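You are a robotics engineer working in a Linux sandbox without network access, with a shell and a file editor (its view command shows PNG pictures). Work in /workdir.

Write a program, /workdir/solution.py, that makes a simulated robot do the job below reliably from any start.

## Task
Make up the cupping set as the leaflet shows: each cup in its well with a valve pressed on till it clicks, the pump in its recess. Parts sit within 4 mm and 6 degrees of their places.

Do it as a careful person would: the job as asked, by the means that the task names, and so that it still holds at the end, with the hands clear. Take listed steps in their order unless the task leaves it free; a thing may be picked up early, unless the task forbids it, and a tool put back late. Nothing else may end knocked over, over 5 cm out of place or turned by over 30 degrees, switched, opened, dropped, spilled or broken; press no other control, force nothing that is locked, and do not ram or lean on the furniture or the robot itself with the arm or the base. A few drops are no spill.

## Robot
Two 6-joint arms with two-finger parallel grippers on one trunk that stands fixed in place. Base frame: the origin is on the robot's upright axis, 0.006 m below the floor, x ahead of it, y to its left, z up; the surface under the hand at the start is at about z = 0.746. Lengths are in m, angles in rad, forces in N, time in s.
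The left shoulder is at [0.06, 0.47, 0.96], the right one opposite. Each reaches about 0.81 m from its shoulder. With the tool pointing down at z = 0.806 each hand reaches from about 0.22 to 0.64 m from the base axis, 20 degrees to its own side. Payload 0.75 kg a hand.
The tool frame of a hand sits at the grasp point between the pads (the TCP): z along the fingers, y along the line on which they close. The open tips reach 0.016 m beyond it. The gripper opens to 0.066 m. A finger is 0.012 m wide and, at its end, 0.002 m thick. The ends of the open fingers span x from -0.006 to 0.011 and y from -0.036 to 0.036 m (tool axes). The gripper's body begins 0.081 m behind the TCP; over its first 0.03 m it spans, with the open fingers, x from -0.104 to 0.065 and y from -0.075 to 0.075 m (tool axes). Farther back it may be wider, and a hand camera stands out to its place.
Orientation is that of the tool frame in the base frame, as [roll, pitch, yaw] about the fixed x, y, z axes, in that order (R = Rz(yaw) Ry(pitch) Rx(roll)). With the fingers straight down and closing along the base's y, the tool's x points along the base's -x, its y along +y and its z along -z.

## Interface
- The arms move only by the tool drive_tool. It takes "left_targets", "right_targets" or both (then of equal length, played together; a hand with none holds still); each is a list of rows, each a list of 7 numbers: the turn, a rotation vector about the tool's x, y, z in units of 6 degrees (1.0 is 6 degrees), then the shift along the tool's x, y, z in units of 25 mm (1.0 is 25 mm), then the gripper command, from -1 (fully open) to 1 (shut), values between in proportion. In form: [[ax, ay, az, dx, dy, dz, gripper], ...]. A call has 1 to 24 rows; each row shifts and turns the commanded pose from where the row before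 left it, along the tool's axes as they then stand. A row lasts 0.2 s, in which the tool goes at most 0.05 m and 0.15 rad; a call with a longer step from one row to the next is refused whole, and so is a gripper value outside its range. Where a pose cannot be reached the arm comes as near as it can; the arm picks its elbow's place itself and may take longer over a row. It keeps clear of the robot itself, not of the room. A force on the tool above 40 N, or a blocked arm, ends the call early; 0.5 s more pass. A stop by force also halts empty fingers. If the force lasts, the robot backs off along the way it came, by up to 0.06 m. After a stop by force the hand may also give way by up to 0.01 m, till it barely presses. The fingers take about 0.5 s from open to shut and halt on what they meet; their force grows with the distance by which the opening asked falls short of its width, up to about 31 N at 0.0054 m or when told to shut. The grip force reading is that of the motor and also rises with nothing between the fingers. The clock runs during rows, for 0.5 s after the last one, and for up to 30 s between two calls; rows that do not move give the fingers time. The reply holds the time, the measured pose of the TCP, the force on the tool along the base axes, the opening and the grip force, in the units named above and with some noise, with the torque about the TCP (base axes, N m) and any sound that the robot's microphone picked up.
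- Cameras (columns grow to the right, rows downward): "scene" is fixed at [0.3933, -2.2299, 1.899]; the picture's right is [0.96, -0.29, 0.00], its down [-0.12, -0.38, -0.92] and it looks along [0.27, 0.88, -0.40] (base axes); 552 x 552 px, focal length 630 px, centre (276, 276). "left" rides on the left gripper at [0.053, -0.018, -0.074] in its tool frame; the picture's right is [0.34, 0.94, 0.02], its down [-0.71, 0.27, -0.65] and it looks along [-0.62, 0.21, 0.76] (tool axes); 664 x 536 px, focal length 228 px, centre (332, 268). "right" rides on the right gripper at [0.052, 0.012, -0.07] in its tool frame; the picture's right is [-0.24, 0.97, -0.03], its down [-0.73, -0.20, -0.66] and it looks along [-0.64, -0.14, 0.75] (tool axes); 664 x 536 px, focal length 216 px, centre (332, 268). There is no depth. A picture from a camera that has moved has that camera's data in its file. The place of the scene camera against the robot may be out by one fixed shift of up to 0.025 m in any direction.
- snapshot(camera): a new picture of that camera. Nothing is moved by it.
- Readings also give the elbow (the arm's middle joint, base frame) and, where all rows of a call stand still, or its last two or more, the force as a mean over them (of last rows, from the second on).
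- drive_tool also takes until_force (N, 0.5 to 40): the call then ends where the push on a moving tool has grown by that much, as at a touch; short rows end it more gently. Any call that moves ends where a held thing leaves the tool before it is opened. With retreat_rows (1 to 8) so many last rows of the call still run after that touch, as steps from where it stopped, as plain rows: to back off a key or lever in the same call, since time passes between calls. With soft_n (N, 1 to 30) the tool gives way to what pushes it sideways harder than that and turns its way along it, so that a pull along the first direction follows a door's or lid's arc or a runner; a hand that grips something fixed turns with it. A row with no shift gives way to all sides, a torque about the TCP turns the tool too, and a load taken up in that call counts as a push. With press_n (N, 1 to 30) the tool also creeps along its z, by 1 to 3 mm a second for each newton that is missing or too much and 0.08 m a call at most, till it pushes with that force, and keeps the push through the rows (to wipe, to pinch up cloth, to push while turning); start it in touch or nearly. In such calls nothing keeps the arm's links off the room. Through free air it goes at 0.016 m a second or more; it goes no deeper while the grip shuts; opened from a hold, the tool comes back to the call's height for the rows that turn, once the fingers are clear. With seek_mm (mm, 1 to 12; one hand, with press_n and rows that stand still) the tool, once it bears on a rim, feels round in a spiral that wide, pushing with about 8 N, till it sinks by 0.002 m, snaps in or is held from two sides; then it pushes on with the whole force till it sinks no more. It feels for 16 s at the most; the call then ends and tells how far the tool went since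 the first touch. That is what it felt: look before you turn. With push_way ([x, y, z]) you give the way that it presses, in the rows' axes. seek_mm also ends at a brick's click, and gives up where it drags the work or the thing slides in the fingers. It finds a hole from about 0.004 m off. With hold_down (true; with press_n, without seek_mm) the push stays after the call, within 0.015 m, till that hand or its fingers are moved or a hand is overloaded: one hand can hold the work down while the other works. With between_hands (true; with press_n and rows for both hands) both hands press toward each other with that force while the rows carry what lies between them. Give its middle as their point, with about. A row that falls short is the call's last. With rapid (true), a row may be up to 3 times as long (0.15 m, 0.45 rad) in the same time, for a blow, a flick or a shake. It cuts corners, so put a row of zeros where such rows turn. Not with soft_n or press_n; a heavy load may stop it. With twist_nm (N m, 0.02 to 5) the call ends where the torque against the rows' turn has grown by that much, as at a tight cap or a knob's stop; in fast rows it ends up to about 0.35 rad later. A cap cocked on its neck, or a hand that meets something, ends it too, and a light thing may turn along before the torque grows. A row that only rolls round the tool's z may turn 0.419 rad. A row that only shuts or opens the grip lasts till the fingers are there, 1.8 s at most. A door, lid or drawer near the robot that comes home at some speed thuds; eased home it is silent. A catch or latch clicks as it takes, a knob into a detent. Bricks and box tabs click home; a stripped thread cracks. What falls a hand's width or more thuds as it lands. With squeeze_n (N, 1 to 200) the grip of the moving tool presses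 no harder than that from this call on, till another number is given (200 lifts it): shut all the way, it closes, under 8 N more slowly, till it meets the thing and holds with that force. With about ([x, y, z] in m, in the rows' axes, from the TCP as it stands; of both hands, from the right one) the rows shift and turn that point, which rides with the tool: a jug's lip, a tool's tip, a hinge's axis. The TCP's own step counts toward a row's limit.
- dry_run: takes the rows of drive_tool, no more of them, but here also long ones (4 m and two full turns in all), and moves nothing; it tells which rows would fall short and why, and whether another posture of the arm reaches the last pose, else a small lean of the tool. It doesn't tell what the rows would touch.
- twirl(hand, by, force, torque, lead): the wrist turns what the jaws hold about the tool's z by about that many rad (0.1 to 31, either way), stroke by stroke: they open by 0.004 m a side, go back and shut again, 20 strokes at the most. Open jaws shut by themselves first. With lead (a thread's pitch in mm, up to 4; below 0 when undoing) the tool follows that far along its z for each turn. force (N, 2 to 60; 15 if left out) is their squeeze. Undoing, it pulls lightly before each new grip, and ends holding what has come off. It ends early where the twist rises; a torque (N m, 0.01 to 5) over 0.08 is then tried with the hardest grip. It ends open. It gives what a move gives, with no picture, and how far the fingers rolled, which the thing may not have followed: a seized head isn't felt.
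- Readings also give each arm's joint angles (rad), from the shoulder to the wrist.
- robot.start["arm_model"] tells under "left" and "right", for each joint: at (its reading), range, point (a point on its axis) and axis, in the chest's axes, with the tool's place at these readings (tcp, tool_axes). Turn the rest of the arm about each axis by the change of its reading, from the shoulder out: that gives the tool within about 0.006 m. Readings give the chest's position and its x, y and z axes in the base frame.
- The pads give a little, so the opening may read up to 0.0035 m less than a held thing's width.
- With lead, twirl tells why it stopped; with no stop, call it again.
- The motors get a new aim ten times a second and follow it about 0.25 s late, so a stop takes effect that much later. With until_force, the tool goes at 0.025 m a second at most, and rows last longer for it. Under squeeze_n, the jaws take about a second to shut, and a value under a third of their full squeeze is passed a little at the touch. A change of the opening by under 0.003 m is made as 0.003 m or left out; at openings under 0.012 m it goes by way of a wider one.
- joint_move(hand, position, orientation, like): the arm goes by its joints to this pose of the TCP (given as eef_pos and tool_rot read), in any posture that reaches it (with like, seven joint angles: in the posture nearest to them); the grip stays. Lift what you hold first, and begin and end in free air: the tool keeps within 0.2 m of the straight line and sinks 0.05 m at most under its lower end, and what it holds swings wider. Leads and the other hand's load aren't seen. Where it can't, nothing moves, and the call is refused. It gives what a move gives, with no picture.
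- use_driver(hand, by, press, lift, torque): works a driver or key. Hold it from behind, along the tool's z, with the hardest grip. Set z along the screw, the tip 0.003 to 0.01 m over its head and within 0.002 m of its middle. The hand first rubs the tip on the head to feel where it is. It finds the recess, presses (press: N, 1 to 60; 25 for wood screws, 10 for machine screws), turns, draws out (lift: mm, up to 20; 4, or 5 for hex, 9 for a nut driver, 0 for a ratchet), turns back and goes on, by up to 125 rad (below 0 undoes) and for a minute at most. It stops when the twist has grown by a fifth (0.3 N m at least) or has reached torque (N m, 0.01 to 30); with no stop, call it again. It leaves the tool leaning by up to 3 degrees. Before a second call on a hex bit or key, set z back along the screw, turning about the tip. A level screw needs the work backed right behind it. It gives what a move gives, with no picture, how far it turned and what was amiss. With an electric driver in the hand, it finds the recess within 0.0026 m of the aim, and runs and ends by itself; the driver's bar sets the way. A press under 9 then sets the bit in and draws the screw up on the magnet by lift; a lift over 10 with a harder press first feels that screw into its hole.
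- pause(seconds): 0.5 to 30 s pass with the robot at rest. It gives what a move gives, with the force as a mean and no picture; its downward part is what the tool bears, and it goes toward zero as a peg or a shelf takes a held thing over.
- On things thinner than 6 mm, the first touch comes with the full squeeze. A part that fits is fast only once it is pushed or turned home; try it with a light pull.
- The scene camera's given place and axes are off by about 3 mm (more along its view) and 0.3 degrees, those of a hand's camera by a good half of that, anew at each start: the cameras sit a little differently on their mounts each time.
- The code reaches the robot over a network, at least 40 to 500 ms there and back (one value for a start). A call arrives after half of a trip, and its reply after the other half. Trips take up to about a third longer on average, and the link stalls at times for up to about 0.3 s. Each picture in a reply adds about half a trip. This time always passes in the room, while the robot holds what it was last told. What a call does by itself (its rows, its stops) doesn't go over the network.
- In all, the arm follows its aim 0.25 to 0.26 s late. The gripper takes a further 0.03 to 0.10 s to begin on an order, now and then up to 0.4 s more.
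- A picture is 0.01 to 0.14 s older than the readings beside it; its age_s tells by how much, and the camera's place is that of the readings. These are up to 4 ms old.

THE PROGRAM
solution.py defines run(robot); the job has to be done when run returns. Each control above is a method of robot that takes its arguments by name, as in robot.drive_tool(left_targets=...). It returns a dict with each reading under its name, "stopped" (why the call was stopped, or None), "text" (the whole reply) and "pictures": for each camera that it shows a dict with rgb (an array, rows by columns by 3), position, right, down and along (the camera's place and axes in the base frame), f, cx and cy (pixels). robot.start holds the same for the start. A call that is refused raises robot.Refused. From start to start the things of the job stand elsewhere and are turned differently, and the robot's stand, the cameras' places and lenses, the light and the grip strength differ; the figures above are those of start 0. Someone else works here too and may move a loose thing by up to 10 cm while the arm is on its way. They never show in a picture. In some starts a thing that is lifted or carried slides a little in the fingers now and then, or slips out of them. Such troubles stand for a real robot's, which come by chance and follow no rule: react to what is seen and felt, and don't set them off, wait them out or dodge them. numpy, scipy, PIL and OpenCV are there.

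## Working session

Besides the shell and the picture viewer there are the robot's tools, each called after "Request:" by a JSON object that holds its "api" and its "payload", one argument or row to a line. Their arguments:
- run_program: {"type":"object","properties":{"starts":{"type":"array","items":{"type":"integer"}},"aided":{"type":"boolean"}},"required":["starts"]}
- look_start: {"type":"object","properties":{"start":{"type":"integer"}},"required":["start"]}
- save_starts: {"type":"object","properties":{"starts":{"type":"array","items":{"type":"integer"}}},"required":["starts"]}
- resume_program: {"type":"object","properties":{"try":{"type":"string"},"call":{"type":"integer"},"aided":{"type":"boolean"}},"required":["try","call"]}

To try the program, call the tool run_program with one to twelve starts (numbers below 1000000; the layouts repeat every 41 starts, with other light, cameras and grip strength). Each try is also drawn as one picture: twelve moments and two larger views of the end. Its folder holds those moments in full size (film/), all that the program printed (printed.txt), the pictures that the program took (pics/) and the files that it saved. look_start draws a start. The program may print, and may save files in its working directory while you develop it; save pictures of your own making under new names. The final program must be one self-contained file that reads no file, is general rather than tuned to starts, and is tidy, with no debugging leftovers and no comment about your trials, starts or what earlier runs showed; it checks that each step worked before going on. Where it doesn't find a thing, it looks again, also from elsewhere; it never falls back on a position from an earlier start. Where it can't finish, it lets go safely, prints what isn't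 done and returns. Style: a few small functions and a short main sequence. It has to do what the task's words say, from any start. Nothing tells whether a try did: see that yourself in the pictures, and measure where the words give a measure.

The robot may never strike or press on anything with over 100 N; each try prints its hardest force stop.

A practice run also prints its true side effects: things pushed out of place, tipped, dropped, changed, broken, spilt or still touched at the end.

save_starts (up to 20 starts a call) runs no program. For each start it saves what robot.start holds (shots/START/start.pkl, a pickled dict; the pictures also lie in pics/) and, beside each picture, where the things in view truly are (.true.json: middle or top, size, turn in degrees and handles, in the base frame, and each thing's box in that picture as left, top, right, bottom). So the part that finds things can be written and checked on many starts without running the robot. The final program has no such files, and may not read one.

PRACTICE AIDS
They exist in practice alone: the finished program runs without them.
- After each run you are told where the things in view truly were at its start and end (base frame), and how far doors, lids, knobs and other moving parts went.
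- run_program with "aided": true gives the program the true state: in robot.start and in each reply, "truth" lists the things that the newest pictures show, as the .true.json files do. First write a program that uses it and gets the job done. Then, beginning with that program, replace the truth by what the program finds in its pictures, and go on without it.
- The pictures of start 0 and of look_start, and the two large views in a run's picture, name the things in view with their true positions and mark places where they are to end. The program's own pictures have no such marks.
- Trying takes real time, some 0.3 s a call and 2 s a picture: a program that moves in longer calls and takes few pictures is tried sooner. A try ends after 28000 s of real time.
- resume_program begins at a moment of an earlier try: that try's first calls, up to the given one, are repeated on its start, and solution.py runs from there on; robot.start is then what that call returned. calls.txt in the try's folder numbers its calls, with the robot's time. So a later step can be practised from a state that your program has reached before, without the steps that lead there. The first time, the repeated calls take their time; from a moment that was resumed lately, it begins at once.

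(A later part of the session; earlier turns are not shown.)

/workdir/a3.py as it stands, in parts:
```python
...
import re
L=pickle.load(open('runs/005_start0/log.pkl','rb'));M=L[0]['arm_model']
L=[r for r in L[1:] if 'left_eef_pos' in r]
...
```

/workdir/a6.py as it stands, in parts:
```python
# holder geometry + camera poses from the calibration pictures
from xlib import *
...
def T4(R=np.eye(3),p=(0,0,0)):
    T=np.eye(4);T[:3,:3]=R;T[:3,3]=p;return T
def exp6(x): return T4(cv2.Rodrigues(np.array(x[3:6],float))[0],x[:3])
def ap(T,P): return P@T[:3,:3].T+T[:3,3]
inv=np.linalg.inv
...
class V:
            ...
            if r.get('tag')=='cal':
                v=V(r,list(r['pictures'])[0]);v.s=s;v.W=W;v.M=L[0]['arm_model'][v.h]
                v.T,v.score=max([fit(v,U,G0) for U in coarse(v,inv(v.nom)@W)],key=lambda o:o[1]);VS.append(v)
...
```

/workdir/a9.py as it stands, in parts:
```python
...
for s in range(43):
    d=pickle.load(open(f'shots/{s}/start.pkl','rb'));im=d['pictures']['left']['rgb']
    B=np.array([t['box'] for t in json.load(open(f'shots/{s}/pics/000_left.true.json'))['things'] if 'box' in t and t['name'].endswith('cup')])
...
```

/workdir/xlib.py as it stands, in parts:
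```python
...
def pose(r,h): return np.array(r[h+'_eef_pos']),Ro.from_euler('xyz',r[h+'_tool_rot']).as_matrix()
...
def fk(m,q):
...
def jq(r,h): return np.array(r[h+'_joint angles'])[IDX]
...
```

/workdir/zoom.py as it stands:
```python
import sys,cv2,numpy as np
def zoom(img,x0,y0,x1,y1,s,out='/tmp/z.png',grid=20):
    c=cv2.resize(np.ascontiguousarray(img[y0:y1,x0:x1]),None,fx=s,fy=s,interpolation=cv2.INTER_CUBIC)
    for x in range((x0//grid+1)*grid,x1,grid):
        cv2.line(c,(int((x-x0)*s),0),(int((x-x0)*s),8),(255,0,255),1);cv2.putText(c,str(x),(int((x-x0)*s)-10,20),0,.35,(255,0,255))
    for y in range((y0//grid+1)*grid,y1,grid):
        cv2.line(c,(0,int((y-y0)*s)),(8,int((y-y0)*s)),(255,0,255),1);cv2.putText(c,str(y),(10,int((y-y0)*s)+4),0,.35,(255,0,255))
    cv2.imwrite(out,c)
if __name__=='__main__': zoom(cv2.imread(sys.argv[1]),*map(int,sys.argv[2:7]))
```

View /tmp/m.png

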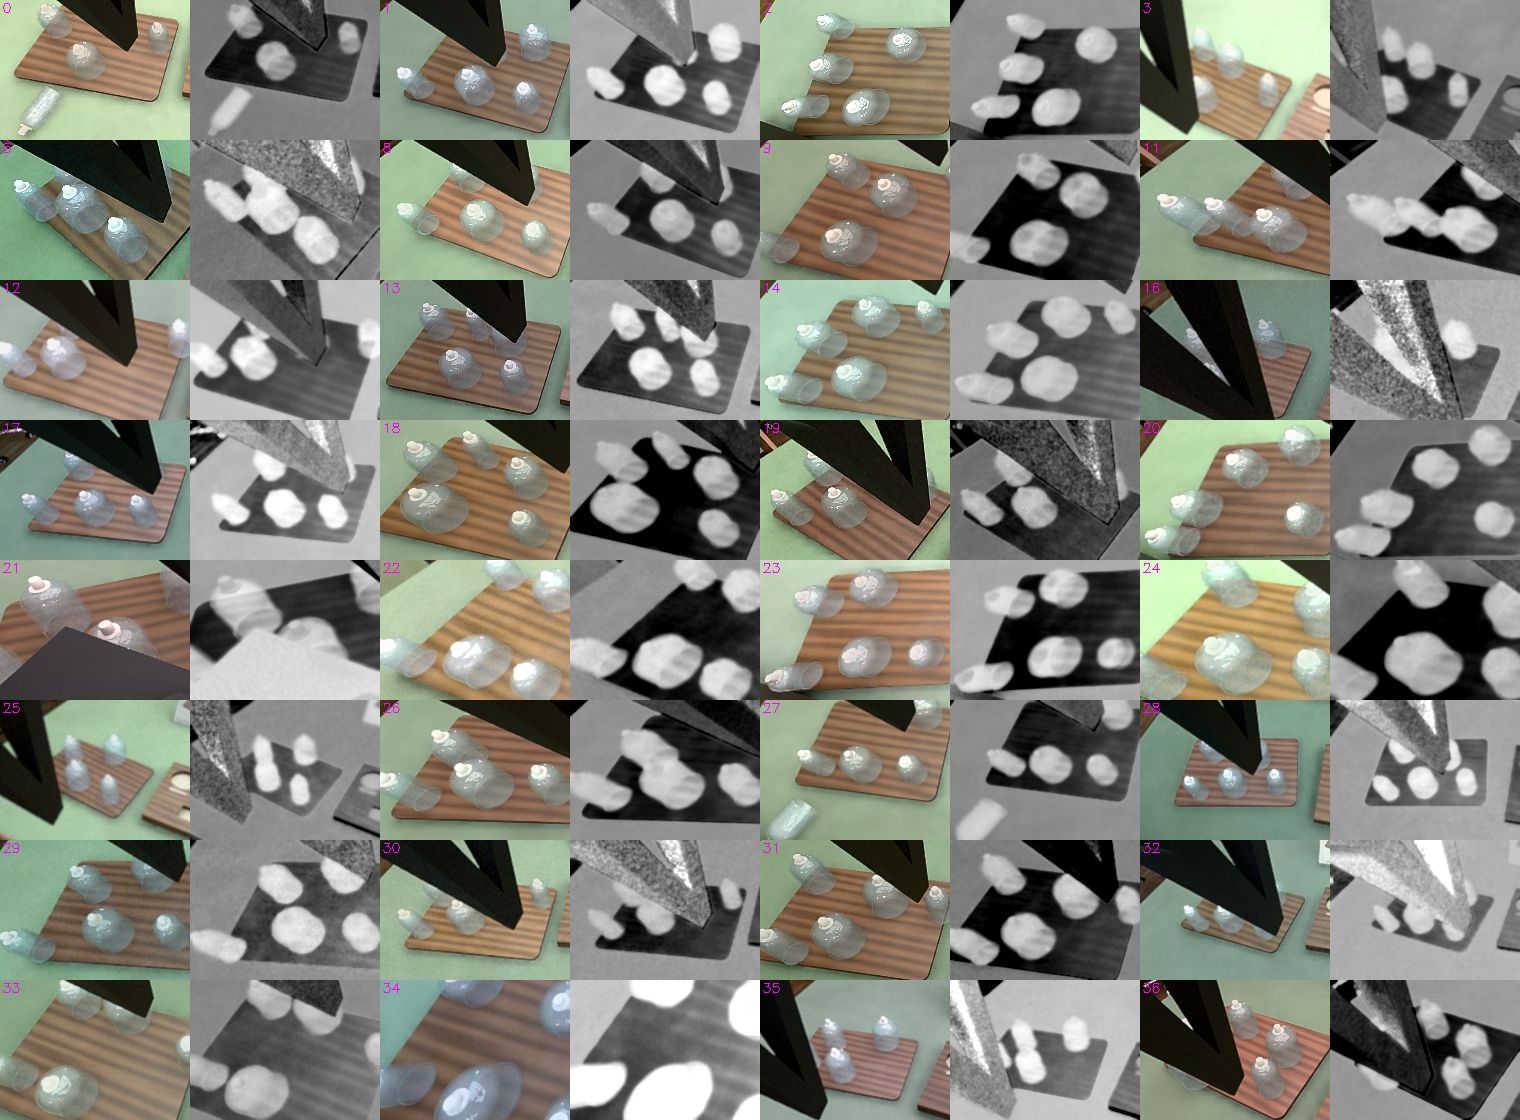

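```bash
cd /workdir; cat > a10.py <<'E'
from a6 import *
from zoom import zoom
np.set_printoptions(precision=2,suppress=True,linewidth=220)
def rot(a,t): return T4(Ro.from_euler(a,t).as_matrix())
def tr(*p): return T4(p=p)
def F(h,q,L=(.05955,.3,.3,.2)):
    s=-1 if h=='left' else 1
    return tr(.06,-.47*s,.96)@rot('z',s*q[0])@rot('y',q[1])@tr(L[0],0,L[1])@rot('y',q[2])@tr(0,0,L[2])@rot('z',s*q[3])@rot('y',q[4])@rot('z',s*q[5])@tr(0,0,L[3])
def log6(T): return np.r_[T[:3,3],Ro.from_matrix(T[:3,:3]).as_rotvec()]
D=pickle.load(open('cal.pkl','rb'))
o=least_squares(lambda x:np.concatenate([log6(inv(F(d['h'],jq(d['read'],d['h']),x[:4])@exp6(x[4:]))@d['tool']) for d in D]),[.06,.3,.3,.2,0,0,0,0,0,0]);print(o.x*1000,o.fun.reshape(-1,6).std(0)*1000)
print({(tuple(d['chest position']),tuple(d['arm_model']['left']['point'][1]),str(d['arm_model']['right']['range'])) for d in (pickle.load(open(f'shots/{s}/start.pkl','rb')) for s in range(43))})
E=[d for d in D if d['s']==0];W=E[0]['W']
def cam(h,read,mount,x):
    x=x[:12] if h=='left' else x[12:24];q=jq(read,h);t,R=pose(read,h)
    return F(h,q+x[:6])@inv(F(h,q))@T4(R,t)@exp6(x[6:12])@mount
def HW(x): return W@exp6([*x[24:27],0,0,x[27]])
o=least_squares(lambda x:np.r_[np.concatenate([log6(inv(cam(d['h'],d['read'],d['mount'],x))@HW(x)@inv(d['T']))*[1000,1000,1000,200,200,200] for d in E]),x*5,x[9:12]*100,x[21:24]*100],np.zeros(28),max_nfev=6)
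X=o.x;print(X*1000,o.fun.std(),HW(X)[:3,3]*1000)
L=pickle.load(open('runs/005_start0/log.pkl','rb'));VS=[]
for r in L[1:]:
    if 'read' in r:
        v=V(r,list(r['pictures'])[0]);VS.append(dict(rgb=v.rgb,f=v.f,c=v.c,T=cam(v.h,v.read,v.mount,X),mask=v.mask))
pickle.dump(VS,open('close0.pkl','wb'))
def side(v,c,axis,half=.04,res=10000):
    # picture resampled on the plane through the axis that faces the camera
    c=np.array(c);a=np.array(axis,float);u=np.cross(c-v['T'][:3,3],a);u/=np.linalg.norm(u);n=int(half*res);g=np.arange(-n,n)/res
    P=c+g[None,:,None]*u-g[:,None,None]*a;p=ap(inv(v['T']),P);uv=(p[...,:2]/p[...,2:]*v['f']+v['c']).astype(np.float32)
    im=cv2.remap(v['rgb'],uv[...,0],uv[...,1],cv2.INTER_CUBIC)[...,::-1].copy()
    for k in range(n%(res//200),2*n,res//200):
        for j in range(n%(res//200),2*n,res//200): cv2.circle(im,(k,j),1 if k!=n and j!=n else 2,(255,0,0),-1)
    d=c-v['T'][:3,3];cv2.putText(im,'%.0f deg %.0f mm'%(np.degrees(np.arcsin(-d@a/np.linalg.norm(d))),np.linalg.norm(d)*1000),(3,14),0,.5,(255,0,255));return im
def dirn(y): return [np.cos(np.radians(y)),np.sin(np.radians(y)),0]
Z=[0,0,1]
A=[side(VS[12],[.487,.337,.787],Z,.04,5000),side(VS[7],[.41,.428,.787],Z,.04,5000),side(VS[7],[.513,.43,.787],Z,.04,5000),side(VS[9],[.323,.453,.762],dirn(170),.04,5000)]
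B=[side(VS[2],[.487,-.103,.766],Z,.02,10000),side(VS[1],[.46,-.246,.754],dirn(242),.02,10000),side(VS[4],[.493,-.33,.754],dirn(-170),.02,10000),side(VS[3],[.554,-.362,.754],dirn(-130),.02,10000)]
C=side(VS[3],[.596,-.209,.77],dirn(-74),.1,8000)[:,520:1080].transpose(1,0,2)
cv2.imwrite('/tmp/z.png',np.vstack([np.hstack(A),np.hstack(B),C]))
E
python3 a10.py
```

```text
[  59.6   300.02  299.92  408.86   -0.08   -0.   -209.09   -0.03   -0.84   -0.08] [0.28 0.32 0.31 0.95 1.05 1.4 ]
{((0.0002, 0.0001, 0.9601), (0.06, 0.47, 0.0), '[[-3.05433, 3.05433], [-1.81514, 1.22173], [0.0, 0.0], [0.03491, 3.10669], [-3.05433, 3.05433], [-1.8326, 2.19911], [-3.05433, 3.05433]]'), ((-0.0, -0.0002, 0.9601), (0.06, 0.47, 0.0), '[[-3.05433, 3.05433], [-1.81514, 1.22173], [0.0, 0.0], [0.03491, 3.10669], [-3.05433, 3.05433], [-1.8326, 2.19911], [-3.05433, 3.05433]]'), ((0.0002, -0.0, 0.9599), (0.06, 0.47, 0.0), '[[-3.05433, 3.05433], [-1.81514, 1.22173], [0.0, 0.0], [0.03491, 3.10669], [-3.05433, 3.05433], [-1.8326, 2.19911], [-3.05433, 3.05433]]'), ((-0.0001, -0.0, 0.9601), (0.06, 0.47, 0.0), '[[-3.05433, 3.05433], [-1.81514, 1.22173], [0.0, 0.0], [0.03491, 3.10669], [-3.05433, 3.05433], [-1.8326, 2.19911], [-3.05433, 3.05433]]'), ((0.0, 0.0, 0.9602), (0.06, 0.47, 0.0), '[[-3.05433, 3.05433], [-1.81514, 1.22173], [0.0, 0.0], [0.03491, 3.10669], [-3.05433, 3.05433], [-1.8326, 2.19911], [-3.05433, 3.05433]]'), ((-0.0, 0.0, 0.96), (0.06, 0.47, 0.0), '[[-3.05433, 3.05433], [-1.81514, 1.22173], [0.0, 0.0], [0.03491, 3.10669], [-3.05433, 3.05433], [-1.8326, 2.19911], [-3.05433, 3.05433]]'), ((-0.0001, 0.0001, 0.9598), (0.06, 0.47, 0.0), '[[-3.05433, 3.05433], [-1.81514, 1.22173], [0.0, 0.0], [0.03491, 3.10669], [-3.05433, 3.05433], [-1.8326, 2.19911], [-3.05433, 3.05433]]'), ((-0.0, -0.0002, 0.9598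), (0.06, 0.47, 0.0), '[[-3.05433, 3.05433], [-1.81514, 1.22173], [0.0, 0.0], [0.03491, 3.10669], [-3.05433, 3.05433], [-1.8326, 2.19911], [-3.05433, 3.05433]]'), ((-0.0001, -0.0002, 0.96), (0.06, 0.47, 0.0), '[[-3.05433, 3.05433], [-1.81514, 1.22173], [0.0, 0.0], [0.03491, 3.10669], [-3.05433, 3.05433], [-1.8326, 2.19911], [-3.05433, 3.05433]]'), ((-0.0001, -0.0002, 0.9599), (0.06, 0.47, 0.0), '[[-3.05433, 3.05433], [-1.81514, 1.22173], [0.0, 0.0], [0.03491, 3.10669], [-3.05433, 3.05433], [-1.8326, 2.19911], [-3.05433, 3.05433]]'), ((0.0, -0.0002, 0.9599), (0.06, 0.47, 0.0), '[[-3.05433, 3.05433], [-1.81514, 1.22173], [0.0, 0.0], [0.03491, 3.10669], [-3.05433, 3.05433], [-1.8326, 2.19911], [-3.05433, 3.05433]]'), ((0.0, 0.0001, 0.96), (0.06, 0.47, 0.0), '[[-3.05433, 3.05433], [-1.81514, 1.22173], [0.0, 0.0], [0.03491, 3.10669], [-3.05433, 3.05433], [-1.8326, 2.19911], [-3.05433, 3.05433]]'), ((0.0001, 0.0001, 0.9602), (0.06, 0.47, 0.0), '[[-3.05433, 3.05433], [-1.81514, 1.22173], [0.0, 0.0], [0.03491, 3.10669], [-3.05433, 3.05433], [-1.8326, 2.19911], [-3.05433, 3.05433]]'), ((-0.0001, 0.0001, 0.9599), (0.06, 0.47, 0.0), '[[-3.05433, 3.05433], [-1.81514, 1.22173], [0.0, 0.0], [0.03491, 3.10669], [-3.05433, 3.05433], [-1.8326, 2.19911], [-3.05433, 3.05433]]'), ((0.0002, 0.0001, 0.9602), (0.06, 0.47, 0.0), '[[-3.05433, 3.05433], [-1.81514, 1.22173], [0.0, 0.0], [0.03491, 3.10669], [-3.05433, 3.05433], [-1.8326, 2.19911], [-3.05433, 3.05433]]'), ((0.0002, -0.0001, 0.9598), (0.06, 0.47, 0.0), '[[-3.05433, 3.05433], [-1.81514, 1.22173], [0.0, 0.0], [0.03491, 3.10669], [-3.05433, 3.05433], [-1.8326, 2.19911], [-3.05433, 3.05433]]'), ((0.0001, 0.0001, 0.96), (0.06, 0.47, 0.0), '[[-3.05433, 3.05433], [-1.81514, 1.22173], [0.0, 0.0], [0.03491, 3.10669], [-3.05433, 3.05433], [-1.8326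, 2.19911], [-3.05433, 3.05433]]'), ((-0.0002, 0.0, 0.9601), (0.06, 0.47, 0.0), '[[-3.05433, 3.05433], [-1.81514, 1.22173], [0.0, 0.0], [0.03491, 3.10669], [-3.05433, 3.05433], [-1.8326, 2.19911], [-3.05433, 3.05433]]'), ((-0.0002, 0.0001, 0.9599), (0.06, 0.47, 0.0), '[[-3.05433, 3.05433], [-1.81514, 1.22173], [0.0, 0.0], [0.03491, 3.10669], [-3.05433, 3.05433], [-1.8326, 2.19911], [-3.05433, 3.05433]]'), ((0.0001, -0.0, 0.9601), (0.06, 0.47, 0.0), '[[-3.05433, 3.05433], [-1.81514, 1.22173], [0.0, 0.0], [0.03491, 3.10669], [-3.05433, 3.05433], [-1.8326, 2.19911], [-3.05433, 3.05433]]'), ((-0.0001, -0.0001, 0.9601), (0.06, 0.47, 0.0), '[[-3.05433, 3.05433], [-1.81514, 1.22173], [0.0, 0.0], [0.03491, 3.10669], [-3.05433, 3.05433], [-1.8326, 2.19911], [-3.05433, 3.05433]]'), ((0.0001, 0.0, 0.96), (0.06, 0.47, 0.0), '[[-3.05433, 3.05433], [-1.81514, 1.22173], [0.0, 0.0], [0.03491, 3.10669], [-3.05433, 3.05433], [-1.8326, 2.19911], [-3.05433, 3.05433]]'), ((0.0001, 0.0, 0.9602), (0.06, 0.47, 0.0), '[[-3.05433, 3.05433], [-1.81514, 1.22173], [0.0, 0.0], [0.03491, 3.10669], [-3.05433, 3.05433], [-1.8326, 2.19911], [-3.05433, 3.05433]]'), ((0.0, -0.0002, 0.9602), (0.06, 0.47, 0.0), '[[-3.05433, 3.05433], [-1.81514, 1.22173], [0.0, 0.0], [0.03491, 3.10669], [-3.05433, 3.05433], [-1.8326, 2.19911], [-3.05433, 3.05433]]'), ((0.0001, -0.0001, 0.96), (0.06, 0.47, 0.0), '[[-3.05433, 3.05433], [-1.81514, 1.22173], [0.0, 0.0], [0.03491, 3.10669], [-3.05433, 3.05433], [-1.8326, 2.19911], [-3.05433, 3.05433]]'), ((-0.0002, 0.0, 0.96), (0.06, 0.47, 0.0), '[[-3.05433, 3.05433], [-1.81514, 1.22173], [0.0, 0.0], [0.03491, 3.10669], [-3.05433, 3.05433], [-1.8326, 2.19911], [-3.05433, 3.05433]]'), ((-0.0, -0.0001, 0.9601), (0.06, 0.47, 0.0), '[[-3.05433, 3.05433], [-1.81514, 1.22173], [0.0, 0.0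], [0.03491, 3.10669], [-3.05433, 3.05433], [-1.8326, 2.19911], [-3.05433, 3.05433]]'), ((0.0, 0.0, 0.9601), (0.06, 0.47, 0.0), '[[-3.05433, 3.05433], [-1.81514, 1.22173], [0.0, 0.0], [0.03491, 3.10669], [-3.05433, 3.05433], [-1.8326, 2.19911], [-3.05433, 3.05433]]'), ((-0.0001, 0.0001, 0.96), (0.06, 0.47, 0.0), '[[-3.05433, 3.05433], [-1.81514, 1.22173], [0.0, 0.0], [0.03491, 3.10669], [-3.05433, 3.05433], [-1.8326, 2.19911], [-3.05433, 3.05433]]'), ((0.0001, -0.0001, 0.9601), (0.06, 0.47, 0.0), '[[-3.05433, 3.05433], [-1.81514, 1.22173], [0.0, 0.0], [0.03491, 3.10669], [-3.05433, 3.05433], [-1.8326, 2.19911], [-3.05433, 3.05433]]'), ((0.0002, -0.0001, 0.9601), (0.06, 0.47, 0.0), '[[-3.05433, 3.05433], [-1.81514, 1.22173], [0.0, 0.0], [0.03491, 3.10669], [-3.05433, 3.05433], [-1.8326, 2.19911], [-3.05433, 3.05433]]'), ((-0.0002, 0.0002, 0.9601), (0.06, 0.47, 0.0), '[[-3.05433, 3.05433], [-1.81514, 1.22173], [0.0, 0.0], [0.03491, 3.10669], [-3.05433, 3.05433], [-1.8326, 2.19911], [-3.05433, 3.05433]]')}
[-20.07  -1.52  -0.95  58.12   2.99 -57.47   1.41  -1.    -0.1    0.51  -2.61   0.24   5.63   4.05   2.08 -26.56  -6.22  68.56   0.54   0.04  -0.05   0.81   1.83   0.11   1.89  -0.01  -1.11  -5.66] 0.3677849804985752 [522.29 122.14 766.89]
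```

View /tmp/z.png

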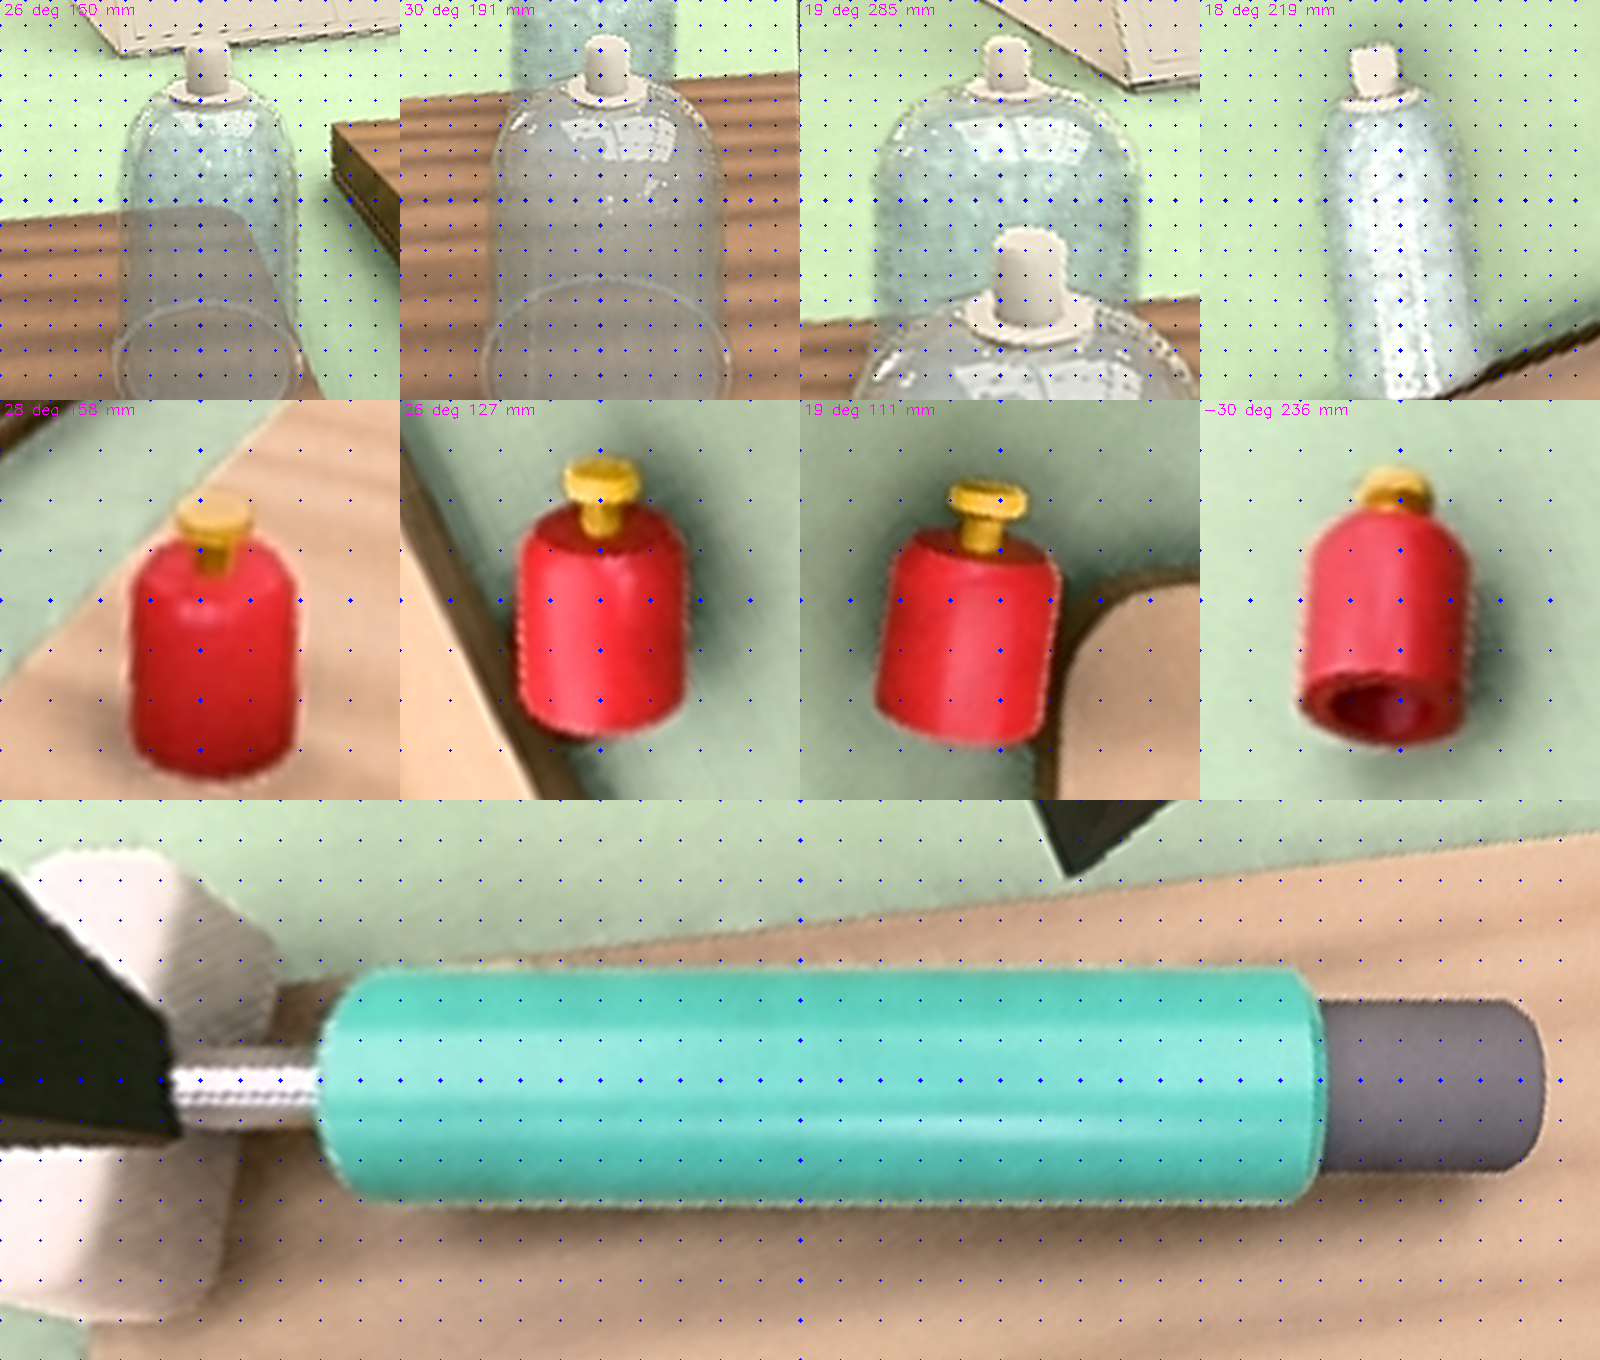

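```bash
cd /workdir; cat > a11.py <<'E'
from xlib import *
for s in(0,10,16):
    L=pickle.load(open(f'runs/006_start{s}/log.pkl','rb'));M=L[0]['arm_model'];h='right'
    for r in L:
        if r.get('tag')=='push' and not r['stopped']:
            q=jq(r,h);J=fk(M[h],q)[2];print(s,q.round(2),((q-r['cmd'])*1000).round(1),(J.T@np.r_[r[h+'_force'],r[h+'_moment']]).round(2))
# lag against gravity lever
for s in(0,10,16,22):
    L=pickle.load(open(f'runs/006_start{s}/log.pkl','rb'));M=L[0]['arm_model']
    for h in('left','right'):
        R=[r for r in L if r.get('hand')==h and r['tag'] in('mv','jm')][:24];o=[]
        for j in range(6):
            for sg in(1,-1):
                d=[(jq(b,h)-b['cmd'])[j]*1000 for a,b in zip(R,R[1:]) if (b['cmd']-a['cmd'])[j]*sg>.055 and abs(b['cmd'][4])>.2]
                o.append('%5.1f~%-3.1f'%(np.median(d),np.std(d)))
        print(s,h[0],*o)
E
python3 a11.py
```

```text
0 [ 1.02  0.78  1.32 -0.    0.71  0.  ] [ 0.9 11.3 -8.8 -5.2  8.3  5.8] [-0.33 -0.82 -0.72 -0.04 -0.23  0.01]
0 [ 1.02  0.81  1.33 -0.    0.67  0.  ] [ 0.9  7.9 -5.3 -3.2  9.2  5.8] [-0.45 -0.76 -0.5  -0.12 -0.09 -0.  ]
0 [ 1.02  0.83  1.33 -0.    0.65  0.  ] [ 0.9  2.3 -5.3 -3.2 12.8  3.8] [-0.03 -1.91 -0.43  0.01  0.28  0.01]
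0 [ 1.02  0.83  1.33 -0.    0.65  0.  ] [  0.9 -16.9  -4.1  -3.2  26.7   3.8] [  0.29 -10.03  -1.23   0.05   2.06  -0.01]
10 [0.75 0.44 1.99 0.   0.36 0.  ] [ 0.9 -5.   8.7  0.2  3.   5.6] [-0.1  -0.66 -0.37 -0.04 -0.05 -0.03]
10 [ 0.75  0.5   1.99  0.01  0.31 -0.  ] [ 0.9 -4.9  8.2  7.2  2.4 -4.5] [ 0.14 -0.52 -0.37 -0.04 -0.07 -0.05]
10 [ 0.75  0.52  1.99  0.01  0.29 -0.01] [ 0.9 -4.7  9.1  7.2  5.3 -6.5] [-0.03 -0.72 -0.34 -0.01 -0.04 -0.01]
10 [ 0.74  0.54  1.99  0.    0.27 -0.01] [ -1.1 -15.   11.1   5.3  13.5  -6.5] [-0.3  -5.69  1.27 -0.07  1.46 -0.03]
16 [ 0.83  0.44  1.97 -0.01  0.39  0.01] [ 2.9  3.8 -1.6 -8.9  5.4  9.8] [-0.13 -0.99 -0.77 -0.04 -0.2  -0.01]
16 [ 0.83  0.49  1.97 -0.01  0.34  0.01] [ 2.9  2.8 -2.5 -9.9  9.2  9.8] [ 0.1  -0.55 -0.57  0.07 -0.17  0.05]
16 [ 0.83  0.52  1.97 -0.01  0.31  0.01] [ 2.9  2.5 -2.3 -9.9 10.3  9.8] [-0.04 -0.33 -0.14  0.02  0.05  0.02]
16 [ 0.83  0.52  1.98 -0.01  0.3   0.01] [  1.9 -20.4   1.1  -9.9  25.8   9.8] [-0.05 -8.72  1.11  0.02  2.01  0.03]
0 l  -4.0~2.5   3.5~2.0   5.6~6.9  40.9~6.2  -5.2~6.3  10.6~12.7  -2.5~4.1   4.8~4.2  -3.0~6.3   6.6~5.4  -3.0~6.6   6.2~8.4
0 r  -3.8~2.4   2.3~1.3   7.4~3.6  48.3~6.1  -5.3~4.2  12.9~8.9  -5.0~2.3   3.0~4.7   1.9~5.3   7.7~5.1  -3.0~5.5   3.1~4.6
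10 l  -0.9~1.8   3.2~1.8   6.7~3.9  47.0~9.5  -0.6~5.0  15.4~7.7  -6.0~4.7   2.0~4.8  -5.9~4.7   5.3~4.4  -0.5~5.9   4.4~4.7
10 r  -4.9~1.1   3.0~1.8   1.7~3.9  41.7~7.1   3.0~6.3  16.8~8.0  -5.0~4.1   2.8~3.0  -5.3~5.4   3.2~3.5  -4.9~4.5   2.8~5.2
16 l  -3.8~1.3   1.2~2.3   7.3~5.6  51.4~8.7  -2.7~8.1   7.5~10.8  -2.0~3.1   2.0~3.6  -0.3~6.5   6.5~5.8  -4.0~5.1   2.3~2.7
16 r  -4.0~1.6   3.5~3.2   8.1~2.3  41.4~7.1  -2.0~5.2  13.0~5.9  -2.9~3.0   3.9~6.0  -3.8~4.5   2.2~4.7  -3.7~6.7   2.3~5.6
22 l  -2.6~1.0  -1.4~2.0   3.2~3.3  35.6~6.2   1.8~4.5  16.2~7.4  -2.0~3.8   2.0~6.7  -2.6~3.0   4.3~5.2  -2.6~5.1   1.3~6.5
22 r  -4.1~2.3   1.0~2.0   5.4~3.6  40.3~4.4  -2.8~3.9  16.4~5.9  -2.0~2.9   3.0~4.5  -5.6~3.6   4.2~3.6  -4.4~4.8   1.8~2.0
```

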